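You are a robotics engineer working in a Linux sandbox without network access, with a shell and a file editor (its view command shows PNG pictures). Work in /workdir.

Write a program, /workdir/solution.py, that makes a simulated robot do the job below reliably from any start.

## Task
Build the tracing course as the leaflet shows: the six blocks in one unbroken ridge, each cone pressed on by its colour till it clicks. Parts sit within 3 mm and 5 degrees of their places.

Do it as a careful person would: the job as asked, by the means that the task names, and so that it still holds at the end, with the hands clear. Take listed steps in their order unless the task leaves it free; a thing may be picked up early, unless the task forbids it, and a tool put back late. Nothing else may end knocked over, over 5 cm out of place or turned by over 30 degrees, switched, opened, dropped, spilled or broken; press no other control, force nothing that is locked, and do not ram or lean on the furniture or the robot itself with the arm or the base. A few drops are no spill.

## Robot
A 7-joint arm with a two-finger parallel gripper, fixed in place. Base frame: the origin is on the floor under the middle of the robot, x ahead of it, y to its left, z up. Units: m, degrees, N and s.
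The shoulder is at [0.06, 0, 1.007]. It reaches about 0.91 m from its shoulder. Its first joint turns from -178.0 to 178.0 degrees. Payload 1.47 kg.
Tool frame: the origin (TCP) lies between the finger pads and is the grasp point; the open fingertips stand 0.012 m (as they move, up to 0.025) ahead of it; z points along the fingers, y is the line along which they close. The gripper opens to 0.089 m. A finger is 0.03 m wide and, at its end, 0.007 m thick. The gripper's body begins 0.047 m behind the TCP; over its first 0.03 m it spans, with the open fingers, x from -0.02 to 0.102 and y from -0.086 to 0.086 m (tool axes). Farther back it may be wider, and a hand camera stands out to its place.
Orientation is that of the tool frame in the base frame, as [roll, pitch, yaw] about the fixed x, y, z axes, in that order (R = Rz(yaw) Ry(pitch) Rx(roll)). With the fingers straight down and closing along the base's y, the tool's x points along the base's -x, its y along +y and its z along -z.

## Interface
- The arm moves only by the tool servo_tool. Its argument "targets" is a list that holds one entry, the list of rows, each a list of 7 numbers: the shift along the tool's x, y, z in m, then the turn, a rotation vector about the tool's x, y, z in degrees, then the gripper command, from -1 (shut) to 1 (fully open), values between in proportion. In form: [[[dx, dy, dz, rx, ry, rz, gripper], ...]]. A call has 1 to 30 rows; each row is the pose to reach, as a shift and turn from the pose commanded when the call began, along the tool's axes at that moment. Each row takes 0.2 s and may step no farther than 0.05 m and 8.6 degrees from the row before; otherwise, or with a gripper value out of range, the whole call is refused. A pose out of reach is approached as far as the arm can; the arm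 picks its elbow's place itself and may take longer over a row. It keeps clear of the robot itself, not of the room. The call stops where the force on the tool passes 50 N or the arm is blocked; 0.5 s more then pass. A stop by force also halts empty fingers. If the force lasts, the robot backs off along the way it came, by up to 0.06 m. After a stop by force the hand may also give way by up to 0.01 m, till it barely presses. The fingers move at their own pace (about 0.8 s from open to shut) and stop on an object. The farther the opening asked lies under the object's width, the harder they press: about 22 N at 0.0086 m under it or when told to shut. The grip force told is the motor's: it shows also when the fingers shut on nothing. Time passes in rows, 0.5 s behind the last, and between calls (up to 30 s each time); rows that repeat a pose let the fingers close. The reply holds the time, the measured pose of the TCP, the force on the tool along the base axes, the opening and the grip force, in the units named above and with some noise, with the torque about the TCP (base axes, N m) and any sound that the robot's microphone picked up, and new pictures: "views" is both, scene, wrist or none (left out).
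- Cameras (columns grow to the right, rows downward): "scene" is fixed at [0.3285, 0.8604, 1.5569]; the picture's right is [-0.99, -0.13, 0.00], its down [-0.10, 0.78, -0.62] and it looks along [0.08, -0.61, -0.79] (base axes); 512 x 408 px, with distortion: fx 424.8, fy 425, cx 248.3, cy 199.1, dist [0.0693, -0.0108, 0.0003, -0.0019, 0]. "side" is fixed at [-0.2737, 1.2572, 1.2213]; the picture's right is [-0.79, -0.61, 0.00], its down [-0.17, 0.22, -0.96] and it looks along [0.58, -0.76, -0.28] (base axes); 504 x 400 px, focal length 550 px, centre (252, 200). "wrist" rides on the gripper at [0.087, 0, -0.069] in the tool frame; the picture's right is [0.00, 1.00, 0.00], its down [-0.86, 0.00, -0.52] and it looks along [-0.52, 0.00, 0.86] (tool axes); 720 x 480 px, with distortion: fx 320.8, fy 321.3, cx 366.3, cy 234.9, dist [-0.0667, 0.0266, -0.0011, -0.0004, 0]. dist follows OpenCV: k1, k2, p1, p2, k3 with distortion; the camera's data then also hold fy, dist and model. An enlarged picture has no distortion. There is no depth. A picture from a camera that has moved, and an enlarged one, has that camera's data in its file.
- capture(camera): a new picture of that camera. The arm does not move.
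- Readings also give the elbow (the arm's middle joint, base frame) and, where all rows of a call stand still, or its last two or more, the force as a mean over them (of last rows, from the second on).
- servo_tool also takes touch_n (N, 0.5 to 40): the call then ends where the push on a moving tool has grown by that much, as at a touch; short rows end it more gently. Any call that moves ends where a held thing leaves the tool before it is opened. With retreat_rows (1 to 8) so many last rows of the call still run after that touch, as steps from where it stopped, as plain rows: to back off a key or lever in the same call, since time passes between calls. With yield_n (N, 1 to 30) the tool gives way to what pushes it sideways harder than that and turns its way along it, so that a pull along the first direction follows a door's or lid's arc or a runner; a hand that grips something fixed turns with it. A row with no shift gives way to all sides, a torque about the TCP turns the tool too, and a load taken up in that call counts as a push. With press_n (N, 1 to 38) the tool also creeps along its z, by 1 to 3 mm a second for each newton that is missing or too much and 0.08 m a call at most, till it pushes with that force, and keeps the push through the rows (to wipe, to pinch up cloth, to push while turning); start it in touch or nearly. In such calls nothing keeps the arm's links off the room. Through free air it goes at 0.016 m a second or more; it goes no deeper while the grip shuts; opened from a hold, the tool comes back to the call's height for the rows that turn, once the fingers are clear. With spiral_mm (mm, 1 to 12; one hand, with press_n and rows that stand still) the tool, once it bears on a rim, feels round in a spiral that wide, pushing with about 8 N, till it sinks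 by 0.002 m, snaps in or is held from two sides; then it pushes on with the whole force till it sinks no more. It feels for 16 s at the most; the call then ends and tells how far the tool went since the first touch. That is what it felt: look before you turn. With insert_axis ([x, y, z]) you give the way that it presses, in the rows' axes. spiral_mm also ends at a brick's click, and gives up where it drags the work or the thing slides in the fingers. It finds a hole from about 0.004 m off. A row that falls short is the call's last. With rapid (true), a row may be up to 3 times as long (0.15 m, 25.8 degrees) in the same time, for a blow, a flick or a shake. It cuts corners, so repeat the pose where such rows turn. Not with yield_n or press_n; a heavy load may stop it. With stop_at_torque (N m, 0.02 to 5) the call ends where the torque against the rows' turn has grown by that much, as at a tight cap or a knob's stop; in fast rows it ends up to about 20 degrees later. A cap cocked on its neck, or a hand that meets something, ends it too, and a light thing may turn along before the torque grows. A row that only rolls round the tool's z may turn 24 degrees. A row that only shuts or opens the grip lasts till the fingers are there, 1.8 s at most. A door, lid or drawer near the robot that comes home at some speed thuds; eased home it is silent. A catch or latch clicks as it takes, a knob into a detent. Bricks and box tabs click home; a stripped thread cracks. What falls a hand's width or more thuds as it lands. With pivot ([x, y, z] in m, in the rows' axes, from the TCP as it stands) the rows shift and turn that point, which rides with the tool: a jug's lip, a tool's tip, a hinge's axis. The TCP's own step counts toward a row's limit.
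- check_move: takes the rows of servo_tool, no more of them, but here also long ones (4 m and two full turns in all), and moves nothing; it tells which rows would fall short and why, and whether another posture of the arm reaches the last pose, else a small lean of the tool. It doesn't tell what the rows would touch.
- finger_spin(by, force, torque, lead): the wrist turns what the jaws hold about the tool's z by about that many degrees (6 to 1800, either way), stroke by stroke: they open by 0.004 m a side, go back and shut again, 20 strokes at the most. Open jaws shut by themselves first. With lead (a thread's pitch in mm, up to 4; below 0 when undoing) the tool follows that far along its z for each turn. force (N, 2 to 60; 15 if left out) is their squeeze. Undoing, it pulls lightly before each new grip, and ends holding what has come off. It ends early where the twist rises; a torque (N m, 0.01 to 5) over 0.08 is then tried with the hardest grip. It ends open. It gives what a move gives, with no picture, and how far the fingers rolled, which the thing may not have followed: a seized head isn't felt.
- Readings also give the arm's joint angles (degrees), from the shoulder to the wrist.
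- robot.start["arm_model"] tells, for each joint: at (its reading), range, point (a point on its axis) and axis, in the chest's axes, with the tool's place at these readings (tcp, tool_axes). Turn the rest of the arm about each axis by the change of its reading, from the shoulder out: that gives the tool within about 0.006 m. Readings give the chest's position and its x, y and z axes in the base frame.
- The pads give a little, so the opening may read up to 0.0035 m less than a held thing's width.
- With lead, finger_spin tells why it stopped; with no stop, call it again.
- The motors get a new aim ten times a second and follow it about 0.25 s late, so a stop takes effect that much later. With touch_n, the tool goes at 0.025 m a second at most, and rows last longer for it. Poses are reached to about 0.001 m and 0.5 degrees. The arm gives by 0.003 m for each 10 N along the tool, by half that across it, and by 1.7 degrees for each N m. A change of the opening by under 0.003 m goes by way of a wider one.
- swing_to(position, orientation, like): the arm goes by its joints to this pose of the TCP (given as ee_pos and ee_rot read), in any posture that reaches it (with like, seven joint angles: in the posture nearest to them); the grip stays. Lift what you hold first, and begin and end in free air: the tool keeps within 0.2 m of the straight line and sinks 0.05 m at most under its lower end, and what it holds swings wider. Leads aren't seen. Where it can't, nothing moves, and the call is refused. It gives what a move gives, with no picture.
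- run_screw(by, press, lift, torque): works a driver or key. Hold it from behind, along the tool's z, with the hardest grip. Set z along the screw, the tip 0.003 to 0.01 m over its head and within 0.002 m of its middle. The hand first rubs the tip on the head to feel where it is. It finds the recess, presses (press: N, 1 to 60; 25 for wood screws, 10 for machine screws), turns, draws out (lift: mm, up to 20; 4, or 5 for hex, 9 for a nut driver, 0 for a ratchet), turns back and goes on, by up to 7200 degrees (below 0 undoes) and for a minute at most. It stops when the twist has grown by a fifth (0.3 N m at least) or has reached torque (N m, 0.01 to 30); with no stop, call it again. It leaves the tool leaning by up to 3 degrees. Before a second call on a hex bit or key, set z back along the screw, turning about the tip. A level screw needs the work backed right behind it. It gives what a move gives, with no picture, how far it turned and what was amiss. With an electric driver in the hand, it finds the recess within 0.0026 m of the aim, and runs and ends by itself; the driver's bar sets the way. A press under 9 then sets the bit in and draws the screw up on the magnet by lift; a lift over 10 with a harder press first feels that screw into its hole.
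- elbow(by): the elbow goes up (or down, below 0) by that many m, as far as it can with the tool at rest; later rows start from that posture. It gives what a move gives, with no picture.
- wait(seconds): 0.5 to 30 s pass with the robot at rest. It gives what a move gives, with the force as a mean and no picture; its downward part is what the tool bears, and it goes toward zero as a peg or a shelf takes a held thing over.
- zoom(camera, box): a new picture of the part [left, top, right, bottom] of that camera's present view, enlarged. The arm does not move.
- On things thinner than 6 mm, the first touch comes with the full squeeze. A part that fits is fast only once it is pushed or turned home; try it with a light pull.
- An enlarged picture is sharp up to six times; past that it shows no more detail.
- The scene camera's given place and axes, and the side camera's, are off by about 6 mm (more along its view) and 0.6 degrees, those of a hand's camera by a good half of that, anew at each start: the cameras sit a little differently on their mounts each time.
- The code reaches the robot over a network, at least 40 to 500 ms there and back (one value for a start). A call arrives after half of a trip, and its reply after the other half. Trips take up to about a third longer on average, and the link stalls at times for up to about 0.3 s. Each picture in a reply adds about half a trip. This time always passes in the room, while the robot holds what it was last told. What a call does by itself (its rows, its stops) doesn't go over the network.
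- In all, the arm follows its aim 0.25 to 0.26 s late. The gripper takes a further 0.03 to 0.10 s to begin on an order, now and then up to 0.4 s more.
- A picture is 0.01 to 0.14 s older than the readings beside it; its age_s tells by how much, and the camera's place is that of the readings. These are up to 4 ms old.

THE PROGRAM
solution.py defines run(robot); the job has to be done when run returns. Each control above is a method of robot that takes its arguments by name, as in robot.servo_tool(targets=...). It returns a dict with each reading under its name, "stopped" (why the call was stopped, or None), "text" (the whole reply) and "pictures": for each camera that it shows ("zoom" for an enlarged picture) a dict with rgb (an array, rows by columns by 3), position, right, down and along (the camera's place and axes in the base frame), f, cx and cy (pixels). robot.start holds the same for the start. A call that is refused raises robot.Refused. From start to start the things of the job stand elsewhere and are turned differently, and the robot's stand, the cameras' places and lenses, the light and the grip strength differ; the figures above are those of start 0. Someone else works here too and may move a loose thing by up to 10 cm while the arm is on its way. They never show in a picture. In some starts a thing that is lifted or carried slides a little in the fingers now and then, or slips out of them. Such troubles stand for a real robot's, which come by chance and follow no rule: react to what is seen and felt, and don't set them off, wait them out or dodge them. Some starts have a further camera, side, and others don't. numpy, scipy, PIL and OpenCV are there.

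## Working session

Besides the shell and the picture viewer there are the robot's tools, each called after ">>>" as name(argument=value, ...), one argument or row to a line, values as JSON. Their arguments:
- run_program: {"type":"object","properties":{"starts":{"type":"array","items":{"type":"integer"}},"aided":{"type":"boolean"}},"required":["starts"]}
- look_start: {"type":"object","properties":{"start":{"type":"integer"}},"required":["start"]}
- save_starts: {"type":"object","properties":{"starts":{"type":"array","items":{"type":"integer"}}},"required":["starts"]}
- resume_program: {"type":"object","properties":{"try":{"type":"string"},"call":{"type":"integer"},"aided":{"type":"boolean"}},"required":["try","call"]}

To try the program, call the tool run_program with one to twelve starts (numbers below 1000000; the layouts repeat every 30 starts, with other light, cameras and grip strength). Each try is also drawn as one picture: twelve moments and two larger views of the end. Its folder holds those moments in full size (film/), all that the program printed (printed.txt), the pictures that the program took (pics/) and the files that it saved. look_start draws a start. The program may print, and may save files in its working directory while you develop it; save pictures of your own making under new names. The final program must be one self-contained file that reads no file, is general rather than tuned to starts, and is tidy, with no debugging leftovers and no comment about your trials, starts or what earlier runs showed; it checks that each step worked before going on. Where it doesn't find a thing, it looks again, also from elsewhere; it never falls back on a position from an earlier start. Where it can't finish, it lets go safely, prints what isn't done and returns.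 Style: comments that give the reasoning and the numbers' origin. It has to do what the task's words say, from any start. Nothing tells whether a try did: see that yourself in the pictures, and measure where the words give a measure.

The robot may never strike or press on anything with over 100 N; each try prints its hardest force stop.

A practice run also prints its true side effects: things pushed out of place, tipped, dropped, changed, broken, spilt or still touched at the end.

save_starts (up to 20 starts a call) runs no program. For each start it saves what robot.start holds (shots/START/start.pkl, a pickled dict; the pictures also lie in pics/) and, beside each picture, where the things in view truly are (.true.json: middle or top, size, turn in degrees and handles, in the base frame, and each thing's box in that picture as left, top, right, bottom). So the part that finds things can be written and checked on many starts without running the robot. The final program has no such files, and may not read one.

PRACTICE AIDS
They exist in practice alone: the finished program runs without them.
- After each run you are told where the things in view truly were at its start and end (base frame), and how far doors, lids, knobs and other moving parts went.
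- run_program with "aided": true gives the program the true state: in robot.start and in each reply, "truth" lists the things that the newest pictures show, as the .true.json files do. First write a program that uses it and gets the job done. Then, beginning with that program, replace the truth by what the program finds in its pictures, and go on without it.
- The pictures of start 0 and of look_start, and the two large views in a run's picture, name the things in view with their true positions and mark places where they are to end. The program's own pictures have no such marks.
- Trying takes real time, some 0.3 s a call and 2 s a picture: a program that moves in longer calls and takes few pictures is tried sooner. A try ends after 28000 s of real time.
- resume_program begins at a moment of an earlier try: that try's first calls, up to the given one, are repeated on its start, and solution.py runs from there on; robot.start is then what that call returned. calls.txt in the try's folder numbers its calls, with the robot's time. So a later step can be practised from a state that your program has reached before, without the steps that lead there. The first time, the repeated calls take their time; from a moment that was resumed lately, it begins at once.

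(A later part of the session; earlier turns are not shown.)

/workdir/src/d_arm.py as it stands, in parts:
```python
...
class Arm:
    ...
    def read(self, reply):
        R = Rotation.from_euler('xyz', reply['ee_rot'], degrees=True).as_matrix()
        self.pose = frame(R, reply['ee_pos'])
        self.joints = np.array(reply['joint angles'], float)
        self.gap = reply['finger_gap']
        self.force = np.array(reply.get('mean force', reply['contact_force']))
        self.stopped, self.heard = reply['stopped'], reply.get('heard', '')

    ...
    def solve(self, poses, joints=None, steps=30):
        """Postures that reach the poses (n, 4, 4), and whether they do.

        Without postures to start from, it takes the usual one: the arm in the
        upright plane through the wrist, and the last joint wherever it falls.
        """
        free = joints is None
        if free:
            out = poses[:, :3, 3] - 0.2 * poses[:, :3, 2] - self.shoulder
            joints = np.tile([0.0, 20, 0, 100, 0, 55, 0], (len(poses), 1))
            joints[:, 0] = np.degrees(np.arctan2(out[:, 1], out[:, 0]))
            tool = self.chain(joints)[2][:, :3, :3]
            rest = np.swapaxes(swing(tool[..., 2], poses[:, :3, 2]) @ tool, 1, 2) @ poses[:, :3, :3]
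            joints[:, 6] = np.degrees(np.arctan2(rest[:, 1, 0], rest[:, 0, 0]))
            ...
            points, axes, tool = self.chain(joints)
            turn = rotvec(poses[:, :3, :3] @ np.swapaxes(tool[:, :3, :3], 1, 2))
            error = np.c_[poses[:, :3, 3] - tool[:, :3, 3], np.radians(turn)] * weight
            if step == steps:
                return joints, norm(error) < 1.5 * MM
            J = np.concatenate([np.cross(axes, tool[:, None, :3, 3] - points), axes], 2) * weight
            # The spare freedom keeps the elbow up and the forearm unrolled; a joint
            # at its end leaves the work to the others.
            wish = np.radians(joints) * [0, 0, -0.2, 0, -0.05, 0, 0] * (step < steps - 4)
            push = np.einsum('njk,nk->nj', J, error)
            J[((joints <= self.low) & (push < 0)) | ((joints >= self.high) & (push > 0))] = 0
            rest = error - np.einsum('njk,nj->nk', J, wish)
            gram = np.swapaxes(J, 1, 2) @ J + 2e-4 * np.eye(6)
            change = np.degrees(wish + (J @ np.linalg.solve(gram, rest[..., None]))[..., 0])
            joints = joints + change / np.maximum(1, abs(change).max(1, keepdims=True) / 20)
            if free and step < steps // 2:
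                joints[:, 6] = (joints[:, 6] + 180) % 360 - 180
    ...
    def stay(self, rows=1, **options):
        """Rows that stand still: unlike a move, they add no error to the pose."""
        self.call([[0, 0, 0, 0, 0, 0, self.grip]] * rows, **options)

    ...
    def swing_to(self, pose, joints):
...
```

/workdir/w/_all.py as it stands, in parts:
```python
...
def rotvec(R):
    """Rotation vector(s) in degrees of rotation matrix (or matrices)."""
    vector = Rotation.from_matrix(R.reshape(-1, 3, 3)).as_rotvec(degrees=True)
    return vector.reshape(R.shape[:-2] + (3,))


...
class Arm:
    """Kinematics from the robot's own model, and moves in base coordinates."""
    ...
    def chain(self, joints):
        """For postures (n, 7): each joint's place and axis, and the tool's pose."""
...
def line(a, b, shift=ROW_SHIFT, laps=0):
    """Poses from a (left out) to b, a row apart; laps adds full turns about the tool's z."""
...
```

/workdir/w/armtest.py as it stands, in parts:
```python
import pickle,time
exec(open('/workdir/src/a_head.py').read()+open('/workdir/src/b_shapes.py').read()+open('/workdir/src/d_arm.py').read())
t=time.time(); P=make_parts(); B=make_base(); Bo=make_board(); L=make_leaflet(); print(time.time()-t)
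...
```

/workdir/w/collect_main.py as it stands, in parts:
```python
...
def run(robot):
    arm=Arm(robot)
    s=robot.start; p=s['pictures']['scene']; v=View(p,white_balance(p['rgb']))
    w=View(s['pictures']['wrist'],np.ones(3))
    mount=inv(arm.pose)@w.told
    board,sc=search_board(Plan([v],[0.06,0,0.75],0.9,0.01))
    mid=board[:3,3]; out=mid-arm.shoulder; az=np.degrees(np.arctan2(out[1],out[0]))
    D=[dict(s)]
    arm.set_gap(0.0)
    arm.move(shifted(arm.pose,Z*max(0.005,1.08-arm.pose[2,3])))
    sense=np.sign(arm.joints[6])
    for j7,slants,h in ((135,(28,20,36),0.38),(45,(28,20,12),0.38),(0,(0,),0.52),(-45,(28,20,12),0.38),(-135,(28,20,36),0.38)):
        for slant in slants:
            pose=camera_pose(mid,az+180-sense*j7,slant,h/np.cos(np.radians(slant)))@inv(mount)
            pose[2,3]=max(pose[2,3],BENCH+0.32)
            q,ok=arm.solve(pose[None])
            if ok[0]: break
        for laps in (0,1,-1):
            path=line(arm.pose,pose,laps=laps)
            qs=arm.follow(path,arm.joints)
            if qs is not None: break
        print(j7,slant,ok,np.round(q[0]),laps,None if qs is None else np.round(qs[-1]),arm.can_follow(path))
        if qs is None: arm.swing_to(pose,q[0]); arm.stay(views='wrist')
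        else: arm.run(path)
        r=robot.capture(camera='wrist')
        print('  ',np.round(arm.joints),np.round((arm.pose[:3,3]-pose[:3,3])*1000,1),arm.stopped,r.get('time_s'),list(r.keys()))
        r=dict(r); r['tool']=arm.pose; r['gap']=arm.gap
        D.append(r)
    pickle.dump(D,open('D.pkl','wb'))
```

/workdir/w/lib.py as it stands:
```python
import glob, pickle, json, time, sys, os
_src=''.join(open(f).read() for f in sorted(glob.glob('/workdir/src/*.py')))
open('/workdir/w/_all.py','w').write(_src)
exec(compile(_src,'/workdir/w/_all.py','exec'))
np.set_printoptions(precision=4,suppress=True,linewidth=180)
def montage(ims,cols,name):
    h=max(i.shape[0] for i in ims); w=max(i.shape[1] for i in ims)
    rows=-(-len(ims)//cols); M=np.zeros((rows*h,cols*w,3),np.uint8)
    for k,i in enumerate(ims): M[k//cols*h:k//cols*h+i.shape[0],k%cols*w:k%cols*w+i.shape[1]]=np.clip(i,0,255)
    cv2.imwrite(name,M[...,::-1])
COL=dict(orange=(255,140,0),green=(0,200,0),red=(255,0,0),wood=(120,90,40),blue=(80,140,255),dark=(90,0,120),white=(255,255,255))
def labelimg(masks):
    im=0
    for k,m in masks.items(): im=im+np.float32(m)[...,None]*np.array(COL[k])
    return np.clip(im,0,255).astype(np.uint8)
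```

View /workdir/runs/010_start11/film.png

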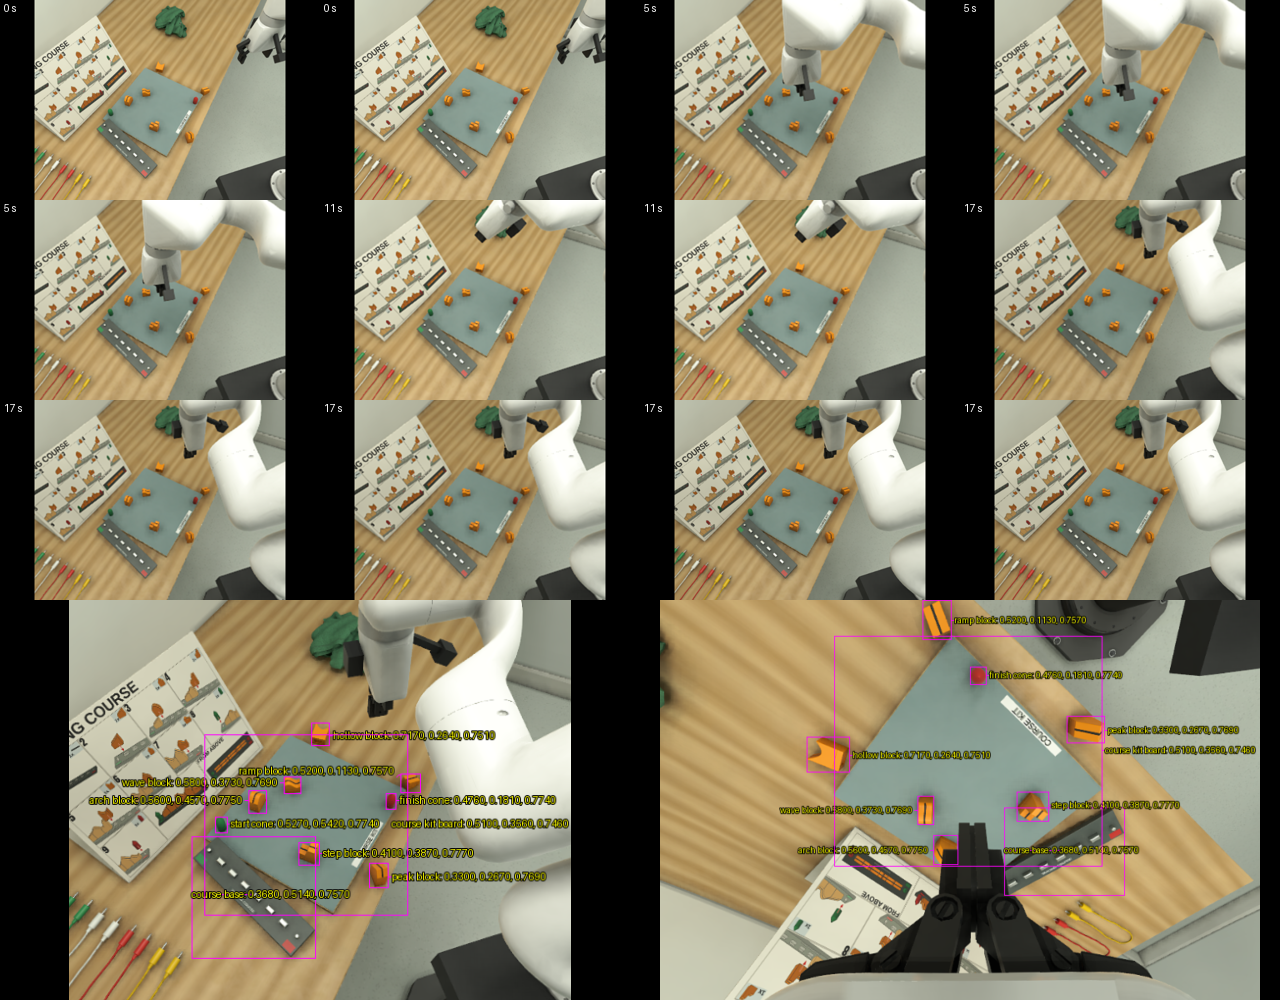

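```bash
cd /workdir/w && cat > t2.py <<'EOF'
from lib import *
import re
class R: pass
for run in ('010_start0','010_start11'):
    D=pickle.load(open(f'/workdir/runs/{run}/D.pkl','rb'))
    r=R(); r.start=D[0]; arm=Arm(r)
    act=[np.array([float(x) for x in l.split(']')[0].split('[')[1].split()]) for l in open(f'/workdir/runs/{run}/printed.txt') if l.startswith('   [')]
    poses=[arm.pose]+[d['tool'] for d in D[1:]]; qs=[arm.joints]+act
    for W in ([1]*7,[.5,1,1,1,1,1,1],[1,1,1,1,2,2,2],[1,1,1,1,1,1,3]):
      W=np.array(W,float)
      print(run,W)
      for k in range(5):
        q=qs[k].copy()
        for pose in line(poses[k],poses[k+1],0.01):
            for it in range(3):
                p,a,t=arm.chain(q[None]); p,a,t=p[0],a[0],t[0]
                e=np.r_[pose[:3,3]-t[:3,3],np.radians(rotvec(pose[:3,:3]@t[:3,:3].T))]
                J=np.c_[np.cross(a,t[:3,3]-p),a].T
                q=q+np.degrees(W*(np.linalg.pinv(J*W)@e))
        print('  ',np.round(q),qs[k+1])
EOF
python3 t2.py
```

```text
010_start0 [1. 1. 1. 1. 1. 1. 1.]
   [  72.  -12.  -14.  113.   -0.   80. -122.] [  70.  -12.  -13.  113.    0.   80. -123.]
   [ 67.  20. -17.  78.   8.  81. -41.] [ 68.  20. -19.  78.   8.  81. -42.]
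   [ 66. -30. -15. 124. -12.  54.   9.] [ 64. -29. -14. 124. -11.  54.   8.]
   [ 56.  20. -23.  79.   6.  81.  33.] [ 54.  20. -21.  78.   5.  81.  33.]
   [ 60. -13. -22. 114.  -7.  80. 130.] [ 63. -13. -24. 114.  -8.  80. 130.]
010_start0 [0.5 1.  1.  1.  1.  1.  1. ]
   [  77.  -12.  -18.  113.   -1.   80. -122.] [  70.  -12.  -13.  113.    0.   80. -123.]
   [ 69.  20. -19.  78.   9.  81. -42.] [ 68.  20. -19.  78.   8.  81. -42.]
   [ 67. -30. -16. 124. -13.  54.  10.] [ 64. -29. -14. 124. -11.  54.   8.]
   [ 60.  20. -29.  79.   8.  81.  31.] [ 54.  20. -21.  78.   5.  81.  33.]
   [ 57. -12. -19. 114.  -7.  80. 129.] [ 63. -13. -24. 114.  -8.  80. 130.]
010_start0 [1. 1. 1. 1. 2. 2. 2.]
   [  70.  -12.  -12.  113.    0.   80. -123.] [  70.  -12.  -13.  113.    0.   80. -123.]
   [ 66.  19. -16.  78.   7.  81. -41.] [ 68.  20. -19.  78.   8.  81. -42.]
   [ 68. -30. -17. 123. -14.  54.  10.] [ 64. -29. -14. 124. -11.  54.   8.]
   [ 56.  20. -23.  79.   6.  81.  33.] [ 54.  20. -21.  78.   5.  81.  33.]
   [ 58. -12. -20. 114.  -7.  80. 129.] [ 63. -13. -24. 114.  -8.  80. 130.]
010_start0 [1. 1. 1. 1. 1. 1. 3.]
   [  70.  -12.  -12.  113.    0.   80. -123.] [  70.  -12.  -13.  113.    0.   80. -123.]
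   [ 66.  19. -16.  78.   7.  81. -41.] [ 68.  20. -19.  78.   8.  81. -42.]
   [ 68. -30. -16. 124. -13.  54.  10.] [ 64. -29. -14. 124. -11.  54.   8.]
   [ 57.  20. -24.  79.   6.  81.  32.] [ 54.  20. -21.  78.   5.  81.  33.]
   [ 58. -12. -20. 114.  -7.  80. 129.] [ 63. -13. -24. 114.  -8.  80. 130.]
010_start11 [1. 1. 1. 1. 1. 1. 1.]
   [ 110.   13.  -71.   95.   15.   83. -136.] [ 105.   10.  -64.   96.   12.   83. -134.]
   [ 81.  39. -66.  70.  45.  86. -62.] [ 81.  39. -66.  70.  44.  86. -62.]
   [ 134.   34. -119.  105.   45.   65.  -29.] [ 134.   34. -119.  105.   45.   65.  -29.]
   [ 81.  48. -81.  70.  44.  86.  19.] [ 81.  47. -80.  70.  43.  86.  19.]
   [  96.   51. -104.   92.   47.  100.   92.] [  96.   52. -104.   92.   48.  100.   91.]
010_start11 [0.5 1.  1.  1.  1.  1.  1. ]
   [  93.    7.  -50.   96.    8.   82. -131.] [ 105.   10.  -64.   96.   12.   83. -134.]
   [ 83.  44. -75.  69.  52.  90. -65.] [ 81.  39. -66.  70.  44.  86. -62.]
   [111. -25. -58. 106. -31.  58.  21.] [ 134.   34. -119.  105.   45.   65.  -29.]
   [ 81.  45. -76.  70.  40.  84.  20.] [ 81.  47. -80.  70.  43.  86.  19.]
   [  96.   52. -104.   92.   47.  100.   92.] [  96.   52. -104.   92.   48.  100.   91.]
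010_start11 [1. 1. 1. 1. 2. 2. 2.]
   [ 106.   11.  -65.   96.   12.   83. -134.] [ 105.   10.  -64.   96.   12.   83. -134.]
   [ 80.  38. -65.  70.  43.  86. -62.] [ 81.  39. -66.  70.  44.  86. -62.]
   [ 143.   27. -121.  106.   36.   60.  -23.] [ 134.   34. -119.  105.   45.   65.  -29.]
   [ 81.  45. -76.  70.  40.  84.  20.] [ 81.  47. -80.  70.  43.  86.  19.]
   [ 98.  42. -98.  93.  39.  94.  97.] [  96.   52. -104.   92.   48.  100.   91.]
010_start11 [1. 1. 1. 1. 1. 1. 3.]
   [ 159.  -17. -102.   95.  -13.   83. -115.] [ 105.   10.  -64.   96.   12.   83. -134.]
   [ 77.  35. -57.  70.  38.  83. -59.] [ 81.  39. -66.  70.  44.  86. -62.]
   [ 139.   30. -120.  105.   39.   62.  -26.] [ 134.   34. -119.  105.   45.   65.  -29.]
   [ 80.  44. -74.  70.  37.  83.  21.] [ 81.  47. -80.  70.  43.  86.  19.]
   [ 99.  40. -97.  93.  37.  92.  98.] [  96.   52. -104.   92.   48.  100.   91.]
```

```bash
cd /workdir && python3 - <<'EOF'
s=open('src/d_arm.py').read()
s=s.replace("""        Without postures to start from, it takes the usual one: the arm in the
        upright plane through the wrist, and the last joint wherever it falls.
""","""        From given postures the joints move as little as they can, as the robot's own
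        do. Otherwise it takes the usual posture: the arm in the upright plane through
        the wrist, and the last joint wherever it falls.
""")
s=s.replace("* (step < steps - 4)","* (free and step < steps - 4)")
open('src/d_arm.py','w').write(s)
s=open('w/collect_main.py').read()
s=s.replace("        if qs is None: arm.swing_to(pose,q[0]); arm.stay(views='wrist')\n","        if qs is None or j7==135:\n            try: arm.swing_to(pose,q[0])\n            except Trouble as e: print(e); arm.run(path)\n")
s=s.replace("        r=robot.capture","        if abs(arm.joints[2])>10:\n            print('   before',np.round(arm.joints),arm.pose[:3,3]); e=robot.elbow(by=0.3); arm.read(e); print('   elbow',arm.pose[:3,3],e['time_s'],e['stopped'])\n        r=robot.capture")
s=s.replace(",r.get('time_s'),list(r.keys())","")
open('w/collect_main.py','w').write(s)
EOF
cat src/*.py w/collect_main.py > solution.py
```

```text
(no output)
```

>>> run_program(
  starts=[11,1,2,3,4,5],
  aided=true,
)

```text
start 11: the program ran to its end; ended at 21 s after 20 calls; force stops 0; side effects: none; picture: runs/011_start11/film.png
truly, at the start (base frame, m): course base middle [0.368, 0.514, 0.757], turned -150.0 degrees; ramp block middle [0.52, 0.113, 0.757], turned 105.0 degrees; arch block middle [0.56, 0.457, 0.775], turned -40.0 degrees; step block middle [0.41, 0.387, 0.777], turned -130.0 degrees; hollow block middle [0.717, 0.264, 0.751], turned -122.0 degrees; peak block middle [0.33, 0.267, 0.769], turned -5.0 degrees; wave block middle [0.58, 0.373, 0.769], turned -99.0 degrees; start cone middle [0.527, 0.542, 0.774], turned -53.0 degrees; finish cone middle [0.476, 0.181, 0.774], turned 65.0 degrees; course kit board middle [0.51, 0.356, 0.746], turned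 -48.0 degrees
truly, at the end (base frame, m): course base middle [0.368, 0.514, 0.757], turned -150.0 degrees; ramp block middle [0.52, 0.113, 0.757], turned 105.0 degrees; arch block middle [0.56, 0.457, 0.775], turned -40.0 degrees; step block middle [0.41, 0.387, 0.777], turned -130.0 degrees; hollow block middle [0.717, 0.264, 0.751], turned -122.0 degrees; peak block middle [0.33, 0.267, 0.769], turned -5.0 degrees; wave block middle [0.58, 0.373, 0.769], turned -99.0 degrees; start cone middle [0.527, 0.542, 0.774], turned -53.0 degrees; finish cone middle [0.476, 0.181, 0.774], turned 65.0 degrees; course kit board middle [0.51, 0.356, 0.746], turned -48.0 degrees
135 28 [ True] [  47.    5.    0.   95.    3.   82. -127.] 0 [ 106.   11.  -65.   95.   12.   83. -134.] True
   [  53.    5.   -6.   95.    3.   82. -127.] [ 0.3 -0.2  0.3] None
45 20 [ True] [ 40.  24.   1.  73.   8.  75. -44.] 0 [ 51.  25. -15.  72.  15.  76. -48.] True
   before [ 50.  24. -13.  73.  14.  76. -48.] [0.5179 0.4285 1.0596]
   elbow [0.5179 0.4284 1.0595] 9.8 None
   [ 50.  24. -13.  73.  14.  76. -48.] [ 0.8 -0.4 -0.5] None
0 0 [ True] [ 39. -11.   0. 107.  -0.  52.   0.] 0 [ 56. -11. -15. 107.  -5.  52.   3.] True
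   before [ 54. -11. -14. 107.  -5.  53.   4.] [0.4794 0.3389 1.1716]
   elbow [0.4797 0.339  1.1715] 13.2 None
   [ 54. -11. -14. 107.  -4.  53.   4.] [-0.8  1.9  1.3] None
-45 20 [ True] [38. 24. -1. 72. -8. 75. 45.] 0 [ 50.  25. -18.  72.   0.  75.  40.] True
   before [ 53.  25. -22.  73.   2.  75.  40.] [0.5789 0.3512 1.0602]
   elbow [0.5787 0.3514 1.0606] 16.7 None
   [ 53.  25. -22.  73.   2.  75.  39.] [-0.1 -1.5  0.6] None
-135 28 [ True] [ 30.   5.  -0.  95.  -3.  82. 127.] 0 [ 61.   6. -34.  95.   1.  82. 124.] True
   before [ 59.   6. -31.  95.   0.  82. 125.] [0.4967 0.2397 1.0592]
   elbow [0.497  0.2398 1.0592] 21.1 None
   [ 59.   6. -31.  95.   0.  82. 124.] [-0.1  1.4 -0.8] None

start 1: the program ran to its end; ended at 23 s after 19 calls; force stops 0; side effects: none; picture: runs/011_start1/film.png
truly, at the start (base frame, m): course base middle [0.497, 0.405, 0.763], turned -94.0 degrees; ramp block middle [0.34, 0.289, 0.769], turned -67.0 degrees; arch block middle [0.605, 0.439, 0.775], turned -86.0 degrees; step block middle [0.394, 0.619, 0.751], turned -65.0 degrees; hollow block middle [0.639, 0.317, 0.777], turned -57.0 degrees; peak block middle [0.364, 0.478, 0.781], turned 91.0 degrees; wave block middle [0.674, 0.362, 0.757], turned 91.0 degrees; start cone middle [0.564, 0.504, 0.774], turned 158.0 degrees; finish cone middle [0.346, 0.357, 0.774], turned 85.0 degrees
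truly, at the end (base frame, m): course base middle [0.497, 0.405, 0.763], turned -94.0 degrees; ramp block middle [0.34, 0.289, 0.769], turned -67.0 degrees; arch block middle [0.605, 0.439, 0.775], turned -86.0 degrees; step block middle [0.394, 0.619, 0.751], turned -65.0 degrees; hollow block middle [0.639, 0.317, 0.777], turned -57.0 degrees; peak block middle [0.364, 0.478, 0.781], turned 91.0 degrees; wave block middle [0.674, 0.362, 0.757], turned 91.0 degrees; start cone middle [0.564, 0.504, 0.774], turned 158.0 degrees; finish cone middle [0.346, 0.357, 0.774], turned 85.0 degrees; course kit board middle [0.497, 0.405, 0.746], turned -94.0 degrees; course leaflet middle [0.823, 0.453, 0.873], turned -97.0 degrees
135 28 [ True] [  50.    9.    0.   90.    3.   82. -127.] 0 [  81.   11.  -34.   90.    9.   83. -131.] True
   [  50.    9.    0.   90.    2.   83. -127.] [ 0.3 -0.8  0.6] None
45 20 [ True] [ 43.  28.   1.  66.   7.  78. -44.] 0 [ 50.  29. -10.  66.  13.  78. -47.] True
   [ 49.  29.  -8.  66.  12.  78. -47.] [-0.2 -0.1 -0.4] None
0 0 [ True] [ 42.  -7.   0. 105.  -0.  52.   0.] 0 [ 56.  -8. -13. 105.  -3.  52.   2.] True
   before [ 54.  -8. -11. 105.  -2.  51.   2.] [0.4719 0.3747 1.1657]
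   elbow [0.4721 0.3749 1.1659] 13.4 None
   [ 54.  -8. -11. 105.  -2.  51.   2.] [0.4 0.3 0. ] None
-45 20 [ True] [41. 29. -1. 66. -7. 78. 44.] 0 [ 51.  29. -15.  66.   0.  78.  41.] True
   before [ 53.  30. -18.  66.   2.  78.  40.] [0.5659 0.396  1.0593]
   elbow [0.5655 0.3964 1.0598] 17.6 None
   [ 53.  29. -18.  66.   2.  78.  40.] [-1.4 -0.6 -0.2] None
-135 28 [ True] [ 34.   9.  -0.  90.  -2.  83. 127.] 0 [ 62.  11. -32.  90.   3.  83. 123.] True
   before [ 60.  10. -30.  90.   2.  82. 124.] [0.4955 0.2801 1.0594]
   elbow [0.4955 0.2803 1.0593] 22.7 None
   [ 60.  11. -30.  90.   2.  82. 124.] [ 1.  -0.3 -0.7] None

start 2: the program ran to its end; ended at 24 s after 19 calls; force stops 0; side effects: none; picture: runs/011_start2/film.png
truly, at the start (base frame, m): course base middle [0.477, 0.529, 0.762], turned 95.0 degrees; ramp block middle [0.424, 0.205, 0.757], turned 176.0 degrees; arch block middle [0.56, 0.457, 0.775], turned -80.0 degrees; step block middle [0.357, 0.545, 0.777], turned -82.0 degrees; hollow block middle [0.518, 0.207, 0.765], turned 161.0 degrees; peak block middle [0.386, 0.488, 0.781], turned -17.0 degrees; wave block middle [0.606, 0.292, 0.769], turned 112.0 degrees; start cone middle [0.579, 0.537, 0.774], turned 136.0 degrees; finish cone middle [0.31, 0.364, 0.774], turned 40.0 degrees
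truly, at the end (base frame, m): course base middle [0.477, 0.529, 0.762], turned 95.0 degrees; ramp block middle [0.424, 0.205, 0.757], turned 176.0 degrees; arch block middle [0.56, 0.457, 0.775], turned -80.0 degrees; step block middle [0.357, 0.545, 0.777], turned -82.0 degrees; hollow block middle [0.518, 0.207, 0.765], turned 161.0 degrees; peak block middle [0.386, 0.488, 0.781], turned -17.0 degrees; wave block middle [0.606, 0.292, 0.769], turned 112.0 degrees; start cone middle [0.579, 0.537, 0.774], turned 136.0 degrees; finish cone middle [0.31, 0.364, 0.774], turned 40.0 degrees; course kit board middle [0.456, 0.412, 0.746], turned -88.0 degrees; course leaflet middle [0.772, 0.462, 0.873], turned -99.0 degrees
135 28 [ True] [  53.    2.    0.   99.    3.   81. -127.] 0 [  87.    2.  -34.   99.    4.   81. -128.] True
   [  57.    2.   -4.   99.    3.   81. -126.] [-0.3 -0.4  0.6] None
45 28 [ True] [ 51.  39.   0.  46.   2.  92. -38.] 0 [ 57.  40. -12.  46.  10.  92. -41.] True
   [ 54.  39.  -6.  47.   6.  91. -40.] [ 0.7  0.2 -0.5] None
0 0 [ True] [ 44. -14.   0. 112.  -0.  52.   0.] 0 [ 58. -15. -12. 112.  -5.  52.   3.] True
   before [ 56. -14. -10. 111.  -4.  52.   2.] [0.4345 0.3638 1.1651]
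   elbow [0.4346 0.3639 1.165 ] 13.7 None
   [ 56. -14. -10. 111.  -4.  52.   2.] [ 0.9  0.7 -0.6] None
-45 28 [ True] [38. 39. -0. 47. -2. 92. 38.] 0 [ 45.  40. -17.  46.   9.  92.  34.] True
   before [ 46.  40. -19.  47.  10.  92.  34.] [0.5793 0.387  1.061 ]
   elbow [0.5795 0.3867 1.0609] 18.1 None
   [ 46.  40. -19.  47.  10.  92.  34.] [-0.4 -0.9  0.9] None
-135 28 [ True] [ 35.   2.  -0.  99.  -3.  81. 127.] 0 [ 66.   2. -32.  99.  -1.  81. 126.] True
   before [ 63.   2. -29.  99.  -1.  81. 126.] [0.4565 0.2704 1.0601]
   elbow [0.4565 0.2704 1.06  ] 23.4 None
   [ 63.   2. -29.  99.  -1.  81. 126.] [-1.1  0.3  0. ] None

start 3: the program ran to its end; ended at 14 s after 16 calls; force stops 0; side effects: none; picture: runs/011_start3/film.png
truly, at the start (base frame, m): course base middle [0.289, -0.36, 0.763], turned 178.0 degrees; ramp block middle [0.083, -0.337, 0.757], turned 60.0 degrees; arch block middle [0.327, -0.467, 0.775], turned -174.0 degrees; step block middle [0.356, -0.424, 0.777], turned -168.0 degrees; hollow block middle [0.174, -0.5, 0.777], turned 14.0 degrees; peak block middle [0.335, -0.254, 0.781], turned 4.0 degrees; wave block middle [0.253, -0.5, 0.769], turned 58.0 degrees; start cone middle [0.485, -0.456, 0.749], turned 78.0 degrees; finish cone middle [0.221, -0.224, 0.774], turned -17.0 degrees; course leaflet middle [0.335, -0.649, 0.873], turned -176.0 degrees; course kit board middle [0.289, -0.36, 0.746], turned 178.0 degrees
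truly, at the end (base frame, m): course base middle [0.289, -0.36, 0.763], turned 178.0 degrees; ramp block middle [0.083, -0.337, 0.757], turned 60.0 degrees; arch block middle [0.327, -0.467, 0.775], turned -174.0 degrees; step block middle [0.356, -0.424, 0.777], turned -168.0 degrees; hollow block middle [0.174, -0.5, 0.777], turned 14.0 degrees; peak block middle [0.335, -0.254, 0.781], turned 4.0 degrees; wave block middle [0.253, -0.5, 0.769], turned 58.0 degrees; start cone middle [0.485, -0.456, 0.749], turned 78.0 degrees; finish cone middle [0.221, -0.224, 0.774], turned -17.0 degrees; course kit board middle [0.289, -0.36, 0.746], turned 178.0 degrees
135 28 [ True] [-69. -22.   0. 123.  -3.  81. 123.] 0 [-71. -22.   2. 123.  -2.  81. 123.] True
   [-69. -22.   1. 123.  -2.  80. 123.] [-0.1 -0.  -0.4] None
45 28 [ True] [-65.   7.  -0.  94.  -2.  77.  37.] 0 [-62.   7.  -3.  94.  -2.  77.  37.] True
   [-61.   8.  -4.  93.  -1.  77.  37.] [ 2.2 -1.5  0. ] None
0 0 [ True] [-56. -39.   0. 130.  -0.  57.   0.] 0 [-53. -39.  -2. 130.  -2.  58.   2.] True
   [-54. -39.  -2. 130.  -2.  58.   2.] [-2.   0.9 -0.1] None
-45 28 [ True] [-48.   6.   0.  94.   2.  76. -37.] 0 [-44.   7.  -4.  94.   2.  76. -37.] True
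   [-44.   6.  -4.  95.   2.  76. -38.] [-0.3 -0.1 -2. ] None
-135 28 [ True] [ -44.  -22.   -0.  123.    3.   81. -124.] 0 [ -37.  -22.   -6.  123.    0.   81. -122.] True
   [ -38.  -22.   -5.  123.    0.   81. -121.] [1.2 1.5 2.2] None

start 4: the program ran to its end; ended at 15 s after 16 calls; force stops 0; side effects: none; picture: runs/011_start4/film.png
truly, at the start (base frame, m): course base middle [0.35, -0.35, 0.763], turned -180.0 degrees; ramp block middle [0.159, -0.312, 0.751], turned -93.0 degrees; arch block middle [0.392, -0.455, 0.775], turned -172.0 degrees; step block middle [0.572, -0.335, 0.751], turned 131.0 degrees; hollow block middle [0.162, -0.487, 0.77], turned 177.0 degrees; peak block middle [0.392, -0.242, 0.781], turned 6.0 degrees; wave block middle [0.254, -0.492, 0.769], turned -60.0 degrees; start cone middle [0.459, -0.438, 0.774], turned 97.0 degrees; finish cone middle [0.316, -0.2, 0.774], turned 0.0 degrees; course kit board middle [0.35, -0.35, 0.746], turned -180.0 degrees
truly, at the end (base frame, m): course base middle [0.35, -0.35, 0.763], turned -180.0 degrees; ramp block middle [0.159, -0.312, 0.751], turned -93.0 degrees; arch block middle [0.392, -0.455, 0.775], turned -172.0 degrees; step block middle [0.572, -0.335, 0.751], turned 131.0 degrees; hollow block middle [0.162, -0.487, 0.77], turned 177.0 degrees; peak block middle [0.392, -0.242, 0.781], turned 6.0 degrees; wave block middle [0.254, -0.492, 0.769], turned -60.0 degrees; start cone middle [0.459, -0.438, 0.774], turned 97.0 degrees; finish cone middle [0.316, -0.2, 0.774], turned 0.0 degrees; course kit board middle [0.35, -0.35, 0.746], turned -180.0 degrees
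135 28 [ True] [-62. -18.   0. 120.  -3.  80. 124.] 0 [-60. -18.  -2. 120.  -3.  80. 125.] True
   [-59. -18.  -2. 120.  -3.  80. 125.] [ 0.2 -0.2 -0.2] None
45 28 [ True] [-58.  11.  -0.  89.  -2.  78.  37.] 0 [-55.  11.  -4.  89.  -1.  78.  37.] True
   [-54.  11.  -5.  89.  -1.  77.  36.] [ 0.5 -0.4 -0.3] None
0 0 [ True] [-50. -34.  -0. 128.   0.  56.  -0.] 0 [-47. -35.  -2. 128.  -2.  56.   1.] True
   [-50. -34.  -0. 127.   0.  56.   0.] [0.5 1.1 3.2] None
-45 28 [ True] [-42.  11.   0.  88.   2.  78. -37.] 0 [-42.  11.  -0.  88.   2.  78. -37.] True
   [-42.  11.  -1.  89.   2.  78. -38.] [-1.   0.  -1.3] None
-135 28 [ True] [ -39.  -18.   -0.  119.    3.   80. -124.] 0 [ -39.  -18.   -1.  119.    2.   80. -124.] True
   [ -40.  -18.    0.  120.    3.   80. -124.] [ 1.3  0.  -1.4] None

start 5: the program ran to its end; ended at 17 s after 18 calls; force stops 0; side effects: none; picture: runs/011_start5/film.png
truly, at the start (base frame, m): course base middle [0.573, -0.348, 0.762], turned 5.0 degrees; ramp block middle [0.302, -0.299, 0.751], turned -83.0 degrees; arch block middle [0.542, -0.455, 0.775], turned -172.0 degrees; step block middle [0.662, -0.247, 0.777], turned 178.0 degrees; hollow block middle [0.296, -0.463, 0.765], turned 157.0 degrees; peak block middle [0.528, -0.173, 0.769], turned 155.0 degrees; wave block middle [0.422, -0.455, 0.769], turned 25.0 degrees; start cone middle [0.635, -0.528, 0.749], turned 1.0 degrees; finish cone middle [0.422, -0.211, 0.774], turned -134.0 degrees; course kit board middle [0.5, -0.35, 0.746], turned -180.0 degrees
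truly, at the end (base frame, m): course base middle [0.573, -0.348, 0.762], turned 5.0 degrees; ramp block middle [0.302, -0.299, 0.751], turned -83.0 degrees; arch block middle [0.542, -0.455, 0.775], turned -172.0 degrees; step block middle [0.662, -0.247, 0.777], turned 178.0 degrees; hollow block middle [0.296, -0.463, 0.765], turned 157.0 degrees; peak block middle [0.528, -0.173, 0.769], turned 155.0 degrees; wave block middle [0.422, -0.455, 0.769], turned 25.0 degrees; start cone middle [0.635, -0.528, 0.749], turned 1.0 degrees; finish cone middle [0.422, -0.211, 0.774], turned -134.0 degrees; course kit board middle [0.5, -0.35, 0.746], turned -180.0 degrees
135 28 [ True] [-47.   3.  -0.  98.  -3.  81. 127.] 0 [-39.   3.  -9.  98.  -2.  81. 126.] True
   [-39.   3.  -9.  98.  -2.  81. 126.] [ 0.2 -0.1 -0.4] None
45 28 [ True] [-45.  41.  -0.  44.  -2.  93.  38.] 0 [-46.  41.   1.  44.  -2.  93.  38.] True
   [-45.  40.  -0.  45.  -2.  92.  38.] [0.1 1.3 1.7] None
0 0 [ True] [-38. -14.  -0. 111.   0.  52.  -0.] 0 [-44. -14.   5. 111.   2.  52.  -1.] True
   [-43. -14.   4. 111.   1.  52.  -0.] [ 1.4 -1.3  1.8] None
-45 28 [ True] [-32.  41.   0.  44.   2.  93. -38.] 0 [-36.  41.  10.  44.  -4.  93. -36.] True
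   before [-37.  40.  12.  46.  -6.  92. -36.] [ 0.6174 -0.3353  1.0549]
   elbow [ 0.6171 -0.3359  1.0558] 12.4 None
   [-37.  40.  12.  46.  -6.  92. -36.] [-0.9  0.2 -4.2] None
-135 28 [ True] [ -30.    3.    0.   98.    2.   81. -127.] 0 [ -53.    3.   24.   98.    1.   81. -126.] True
   before [ -51.    3.   22.   98.    2.   81. -126.] [ 0.4862 -0.2301  1.0626]
   elbow [ 0.4865 -0.23    1.0624] 16.9 None
   [ -51.    3.   22.   98.    2.   81. -126.] [0.4 2.  2.4] None
```

```bash
cd /workdir && python3 - <<'EOF'
s=open('w/collect_main.py').read()
import re
s=s.replace("        if abs(arm.joints[2])>10:","        if False:")
s='\n'.join(l for l in s.split('\n') if not l.startswith('        print('))
open('w/collect_main.py','w').write(s)
EOF
cat src/*.py w/collect_main.py > solution.py
```

```text
(no output)
```

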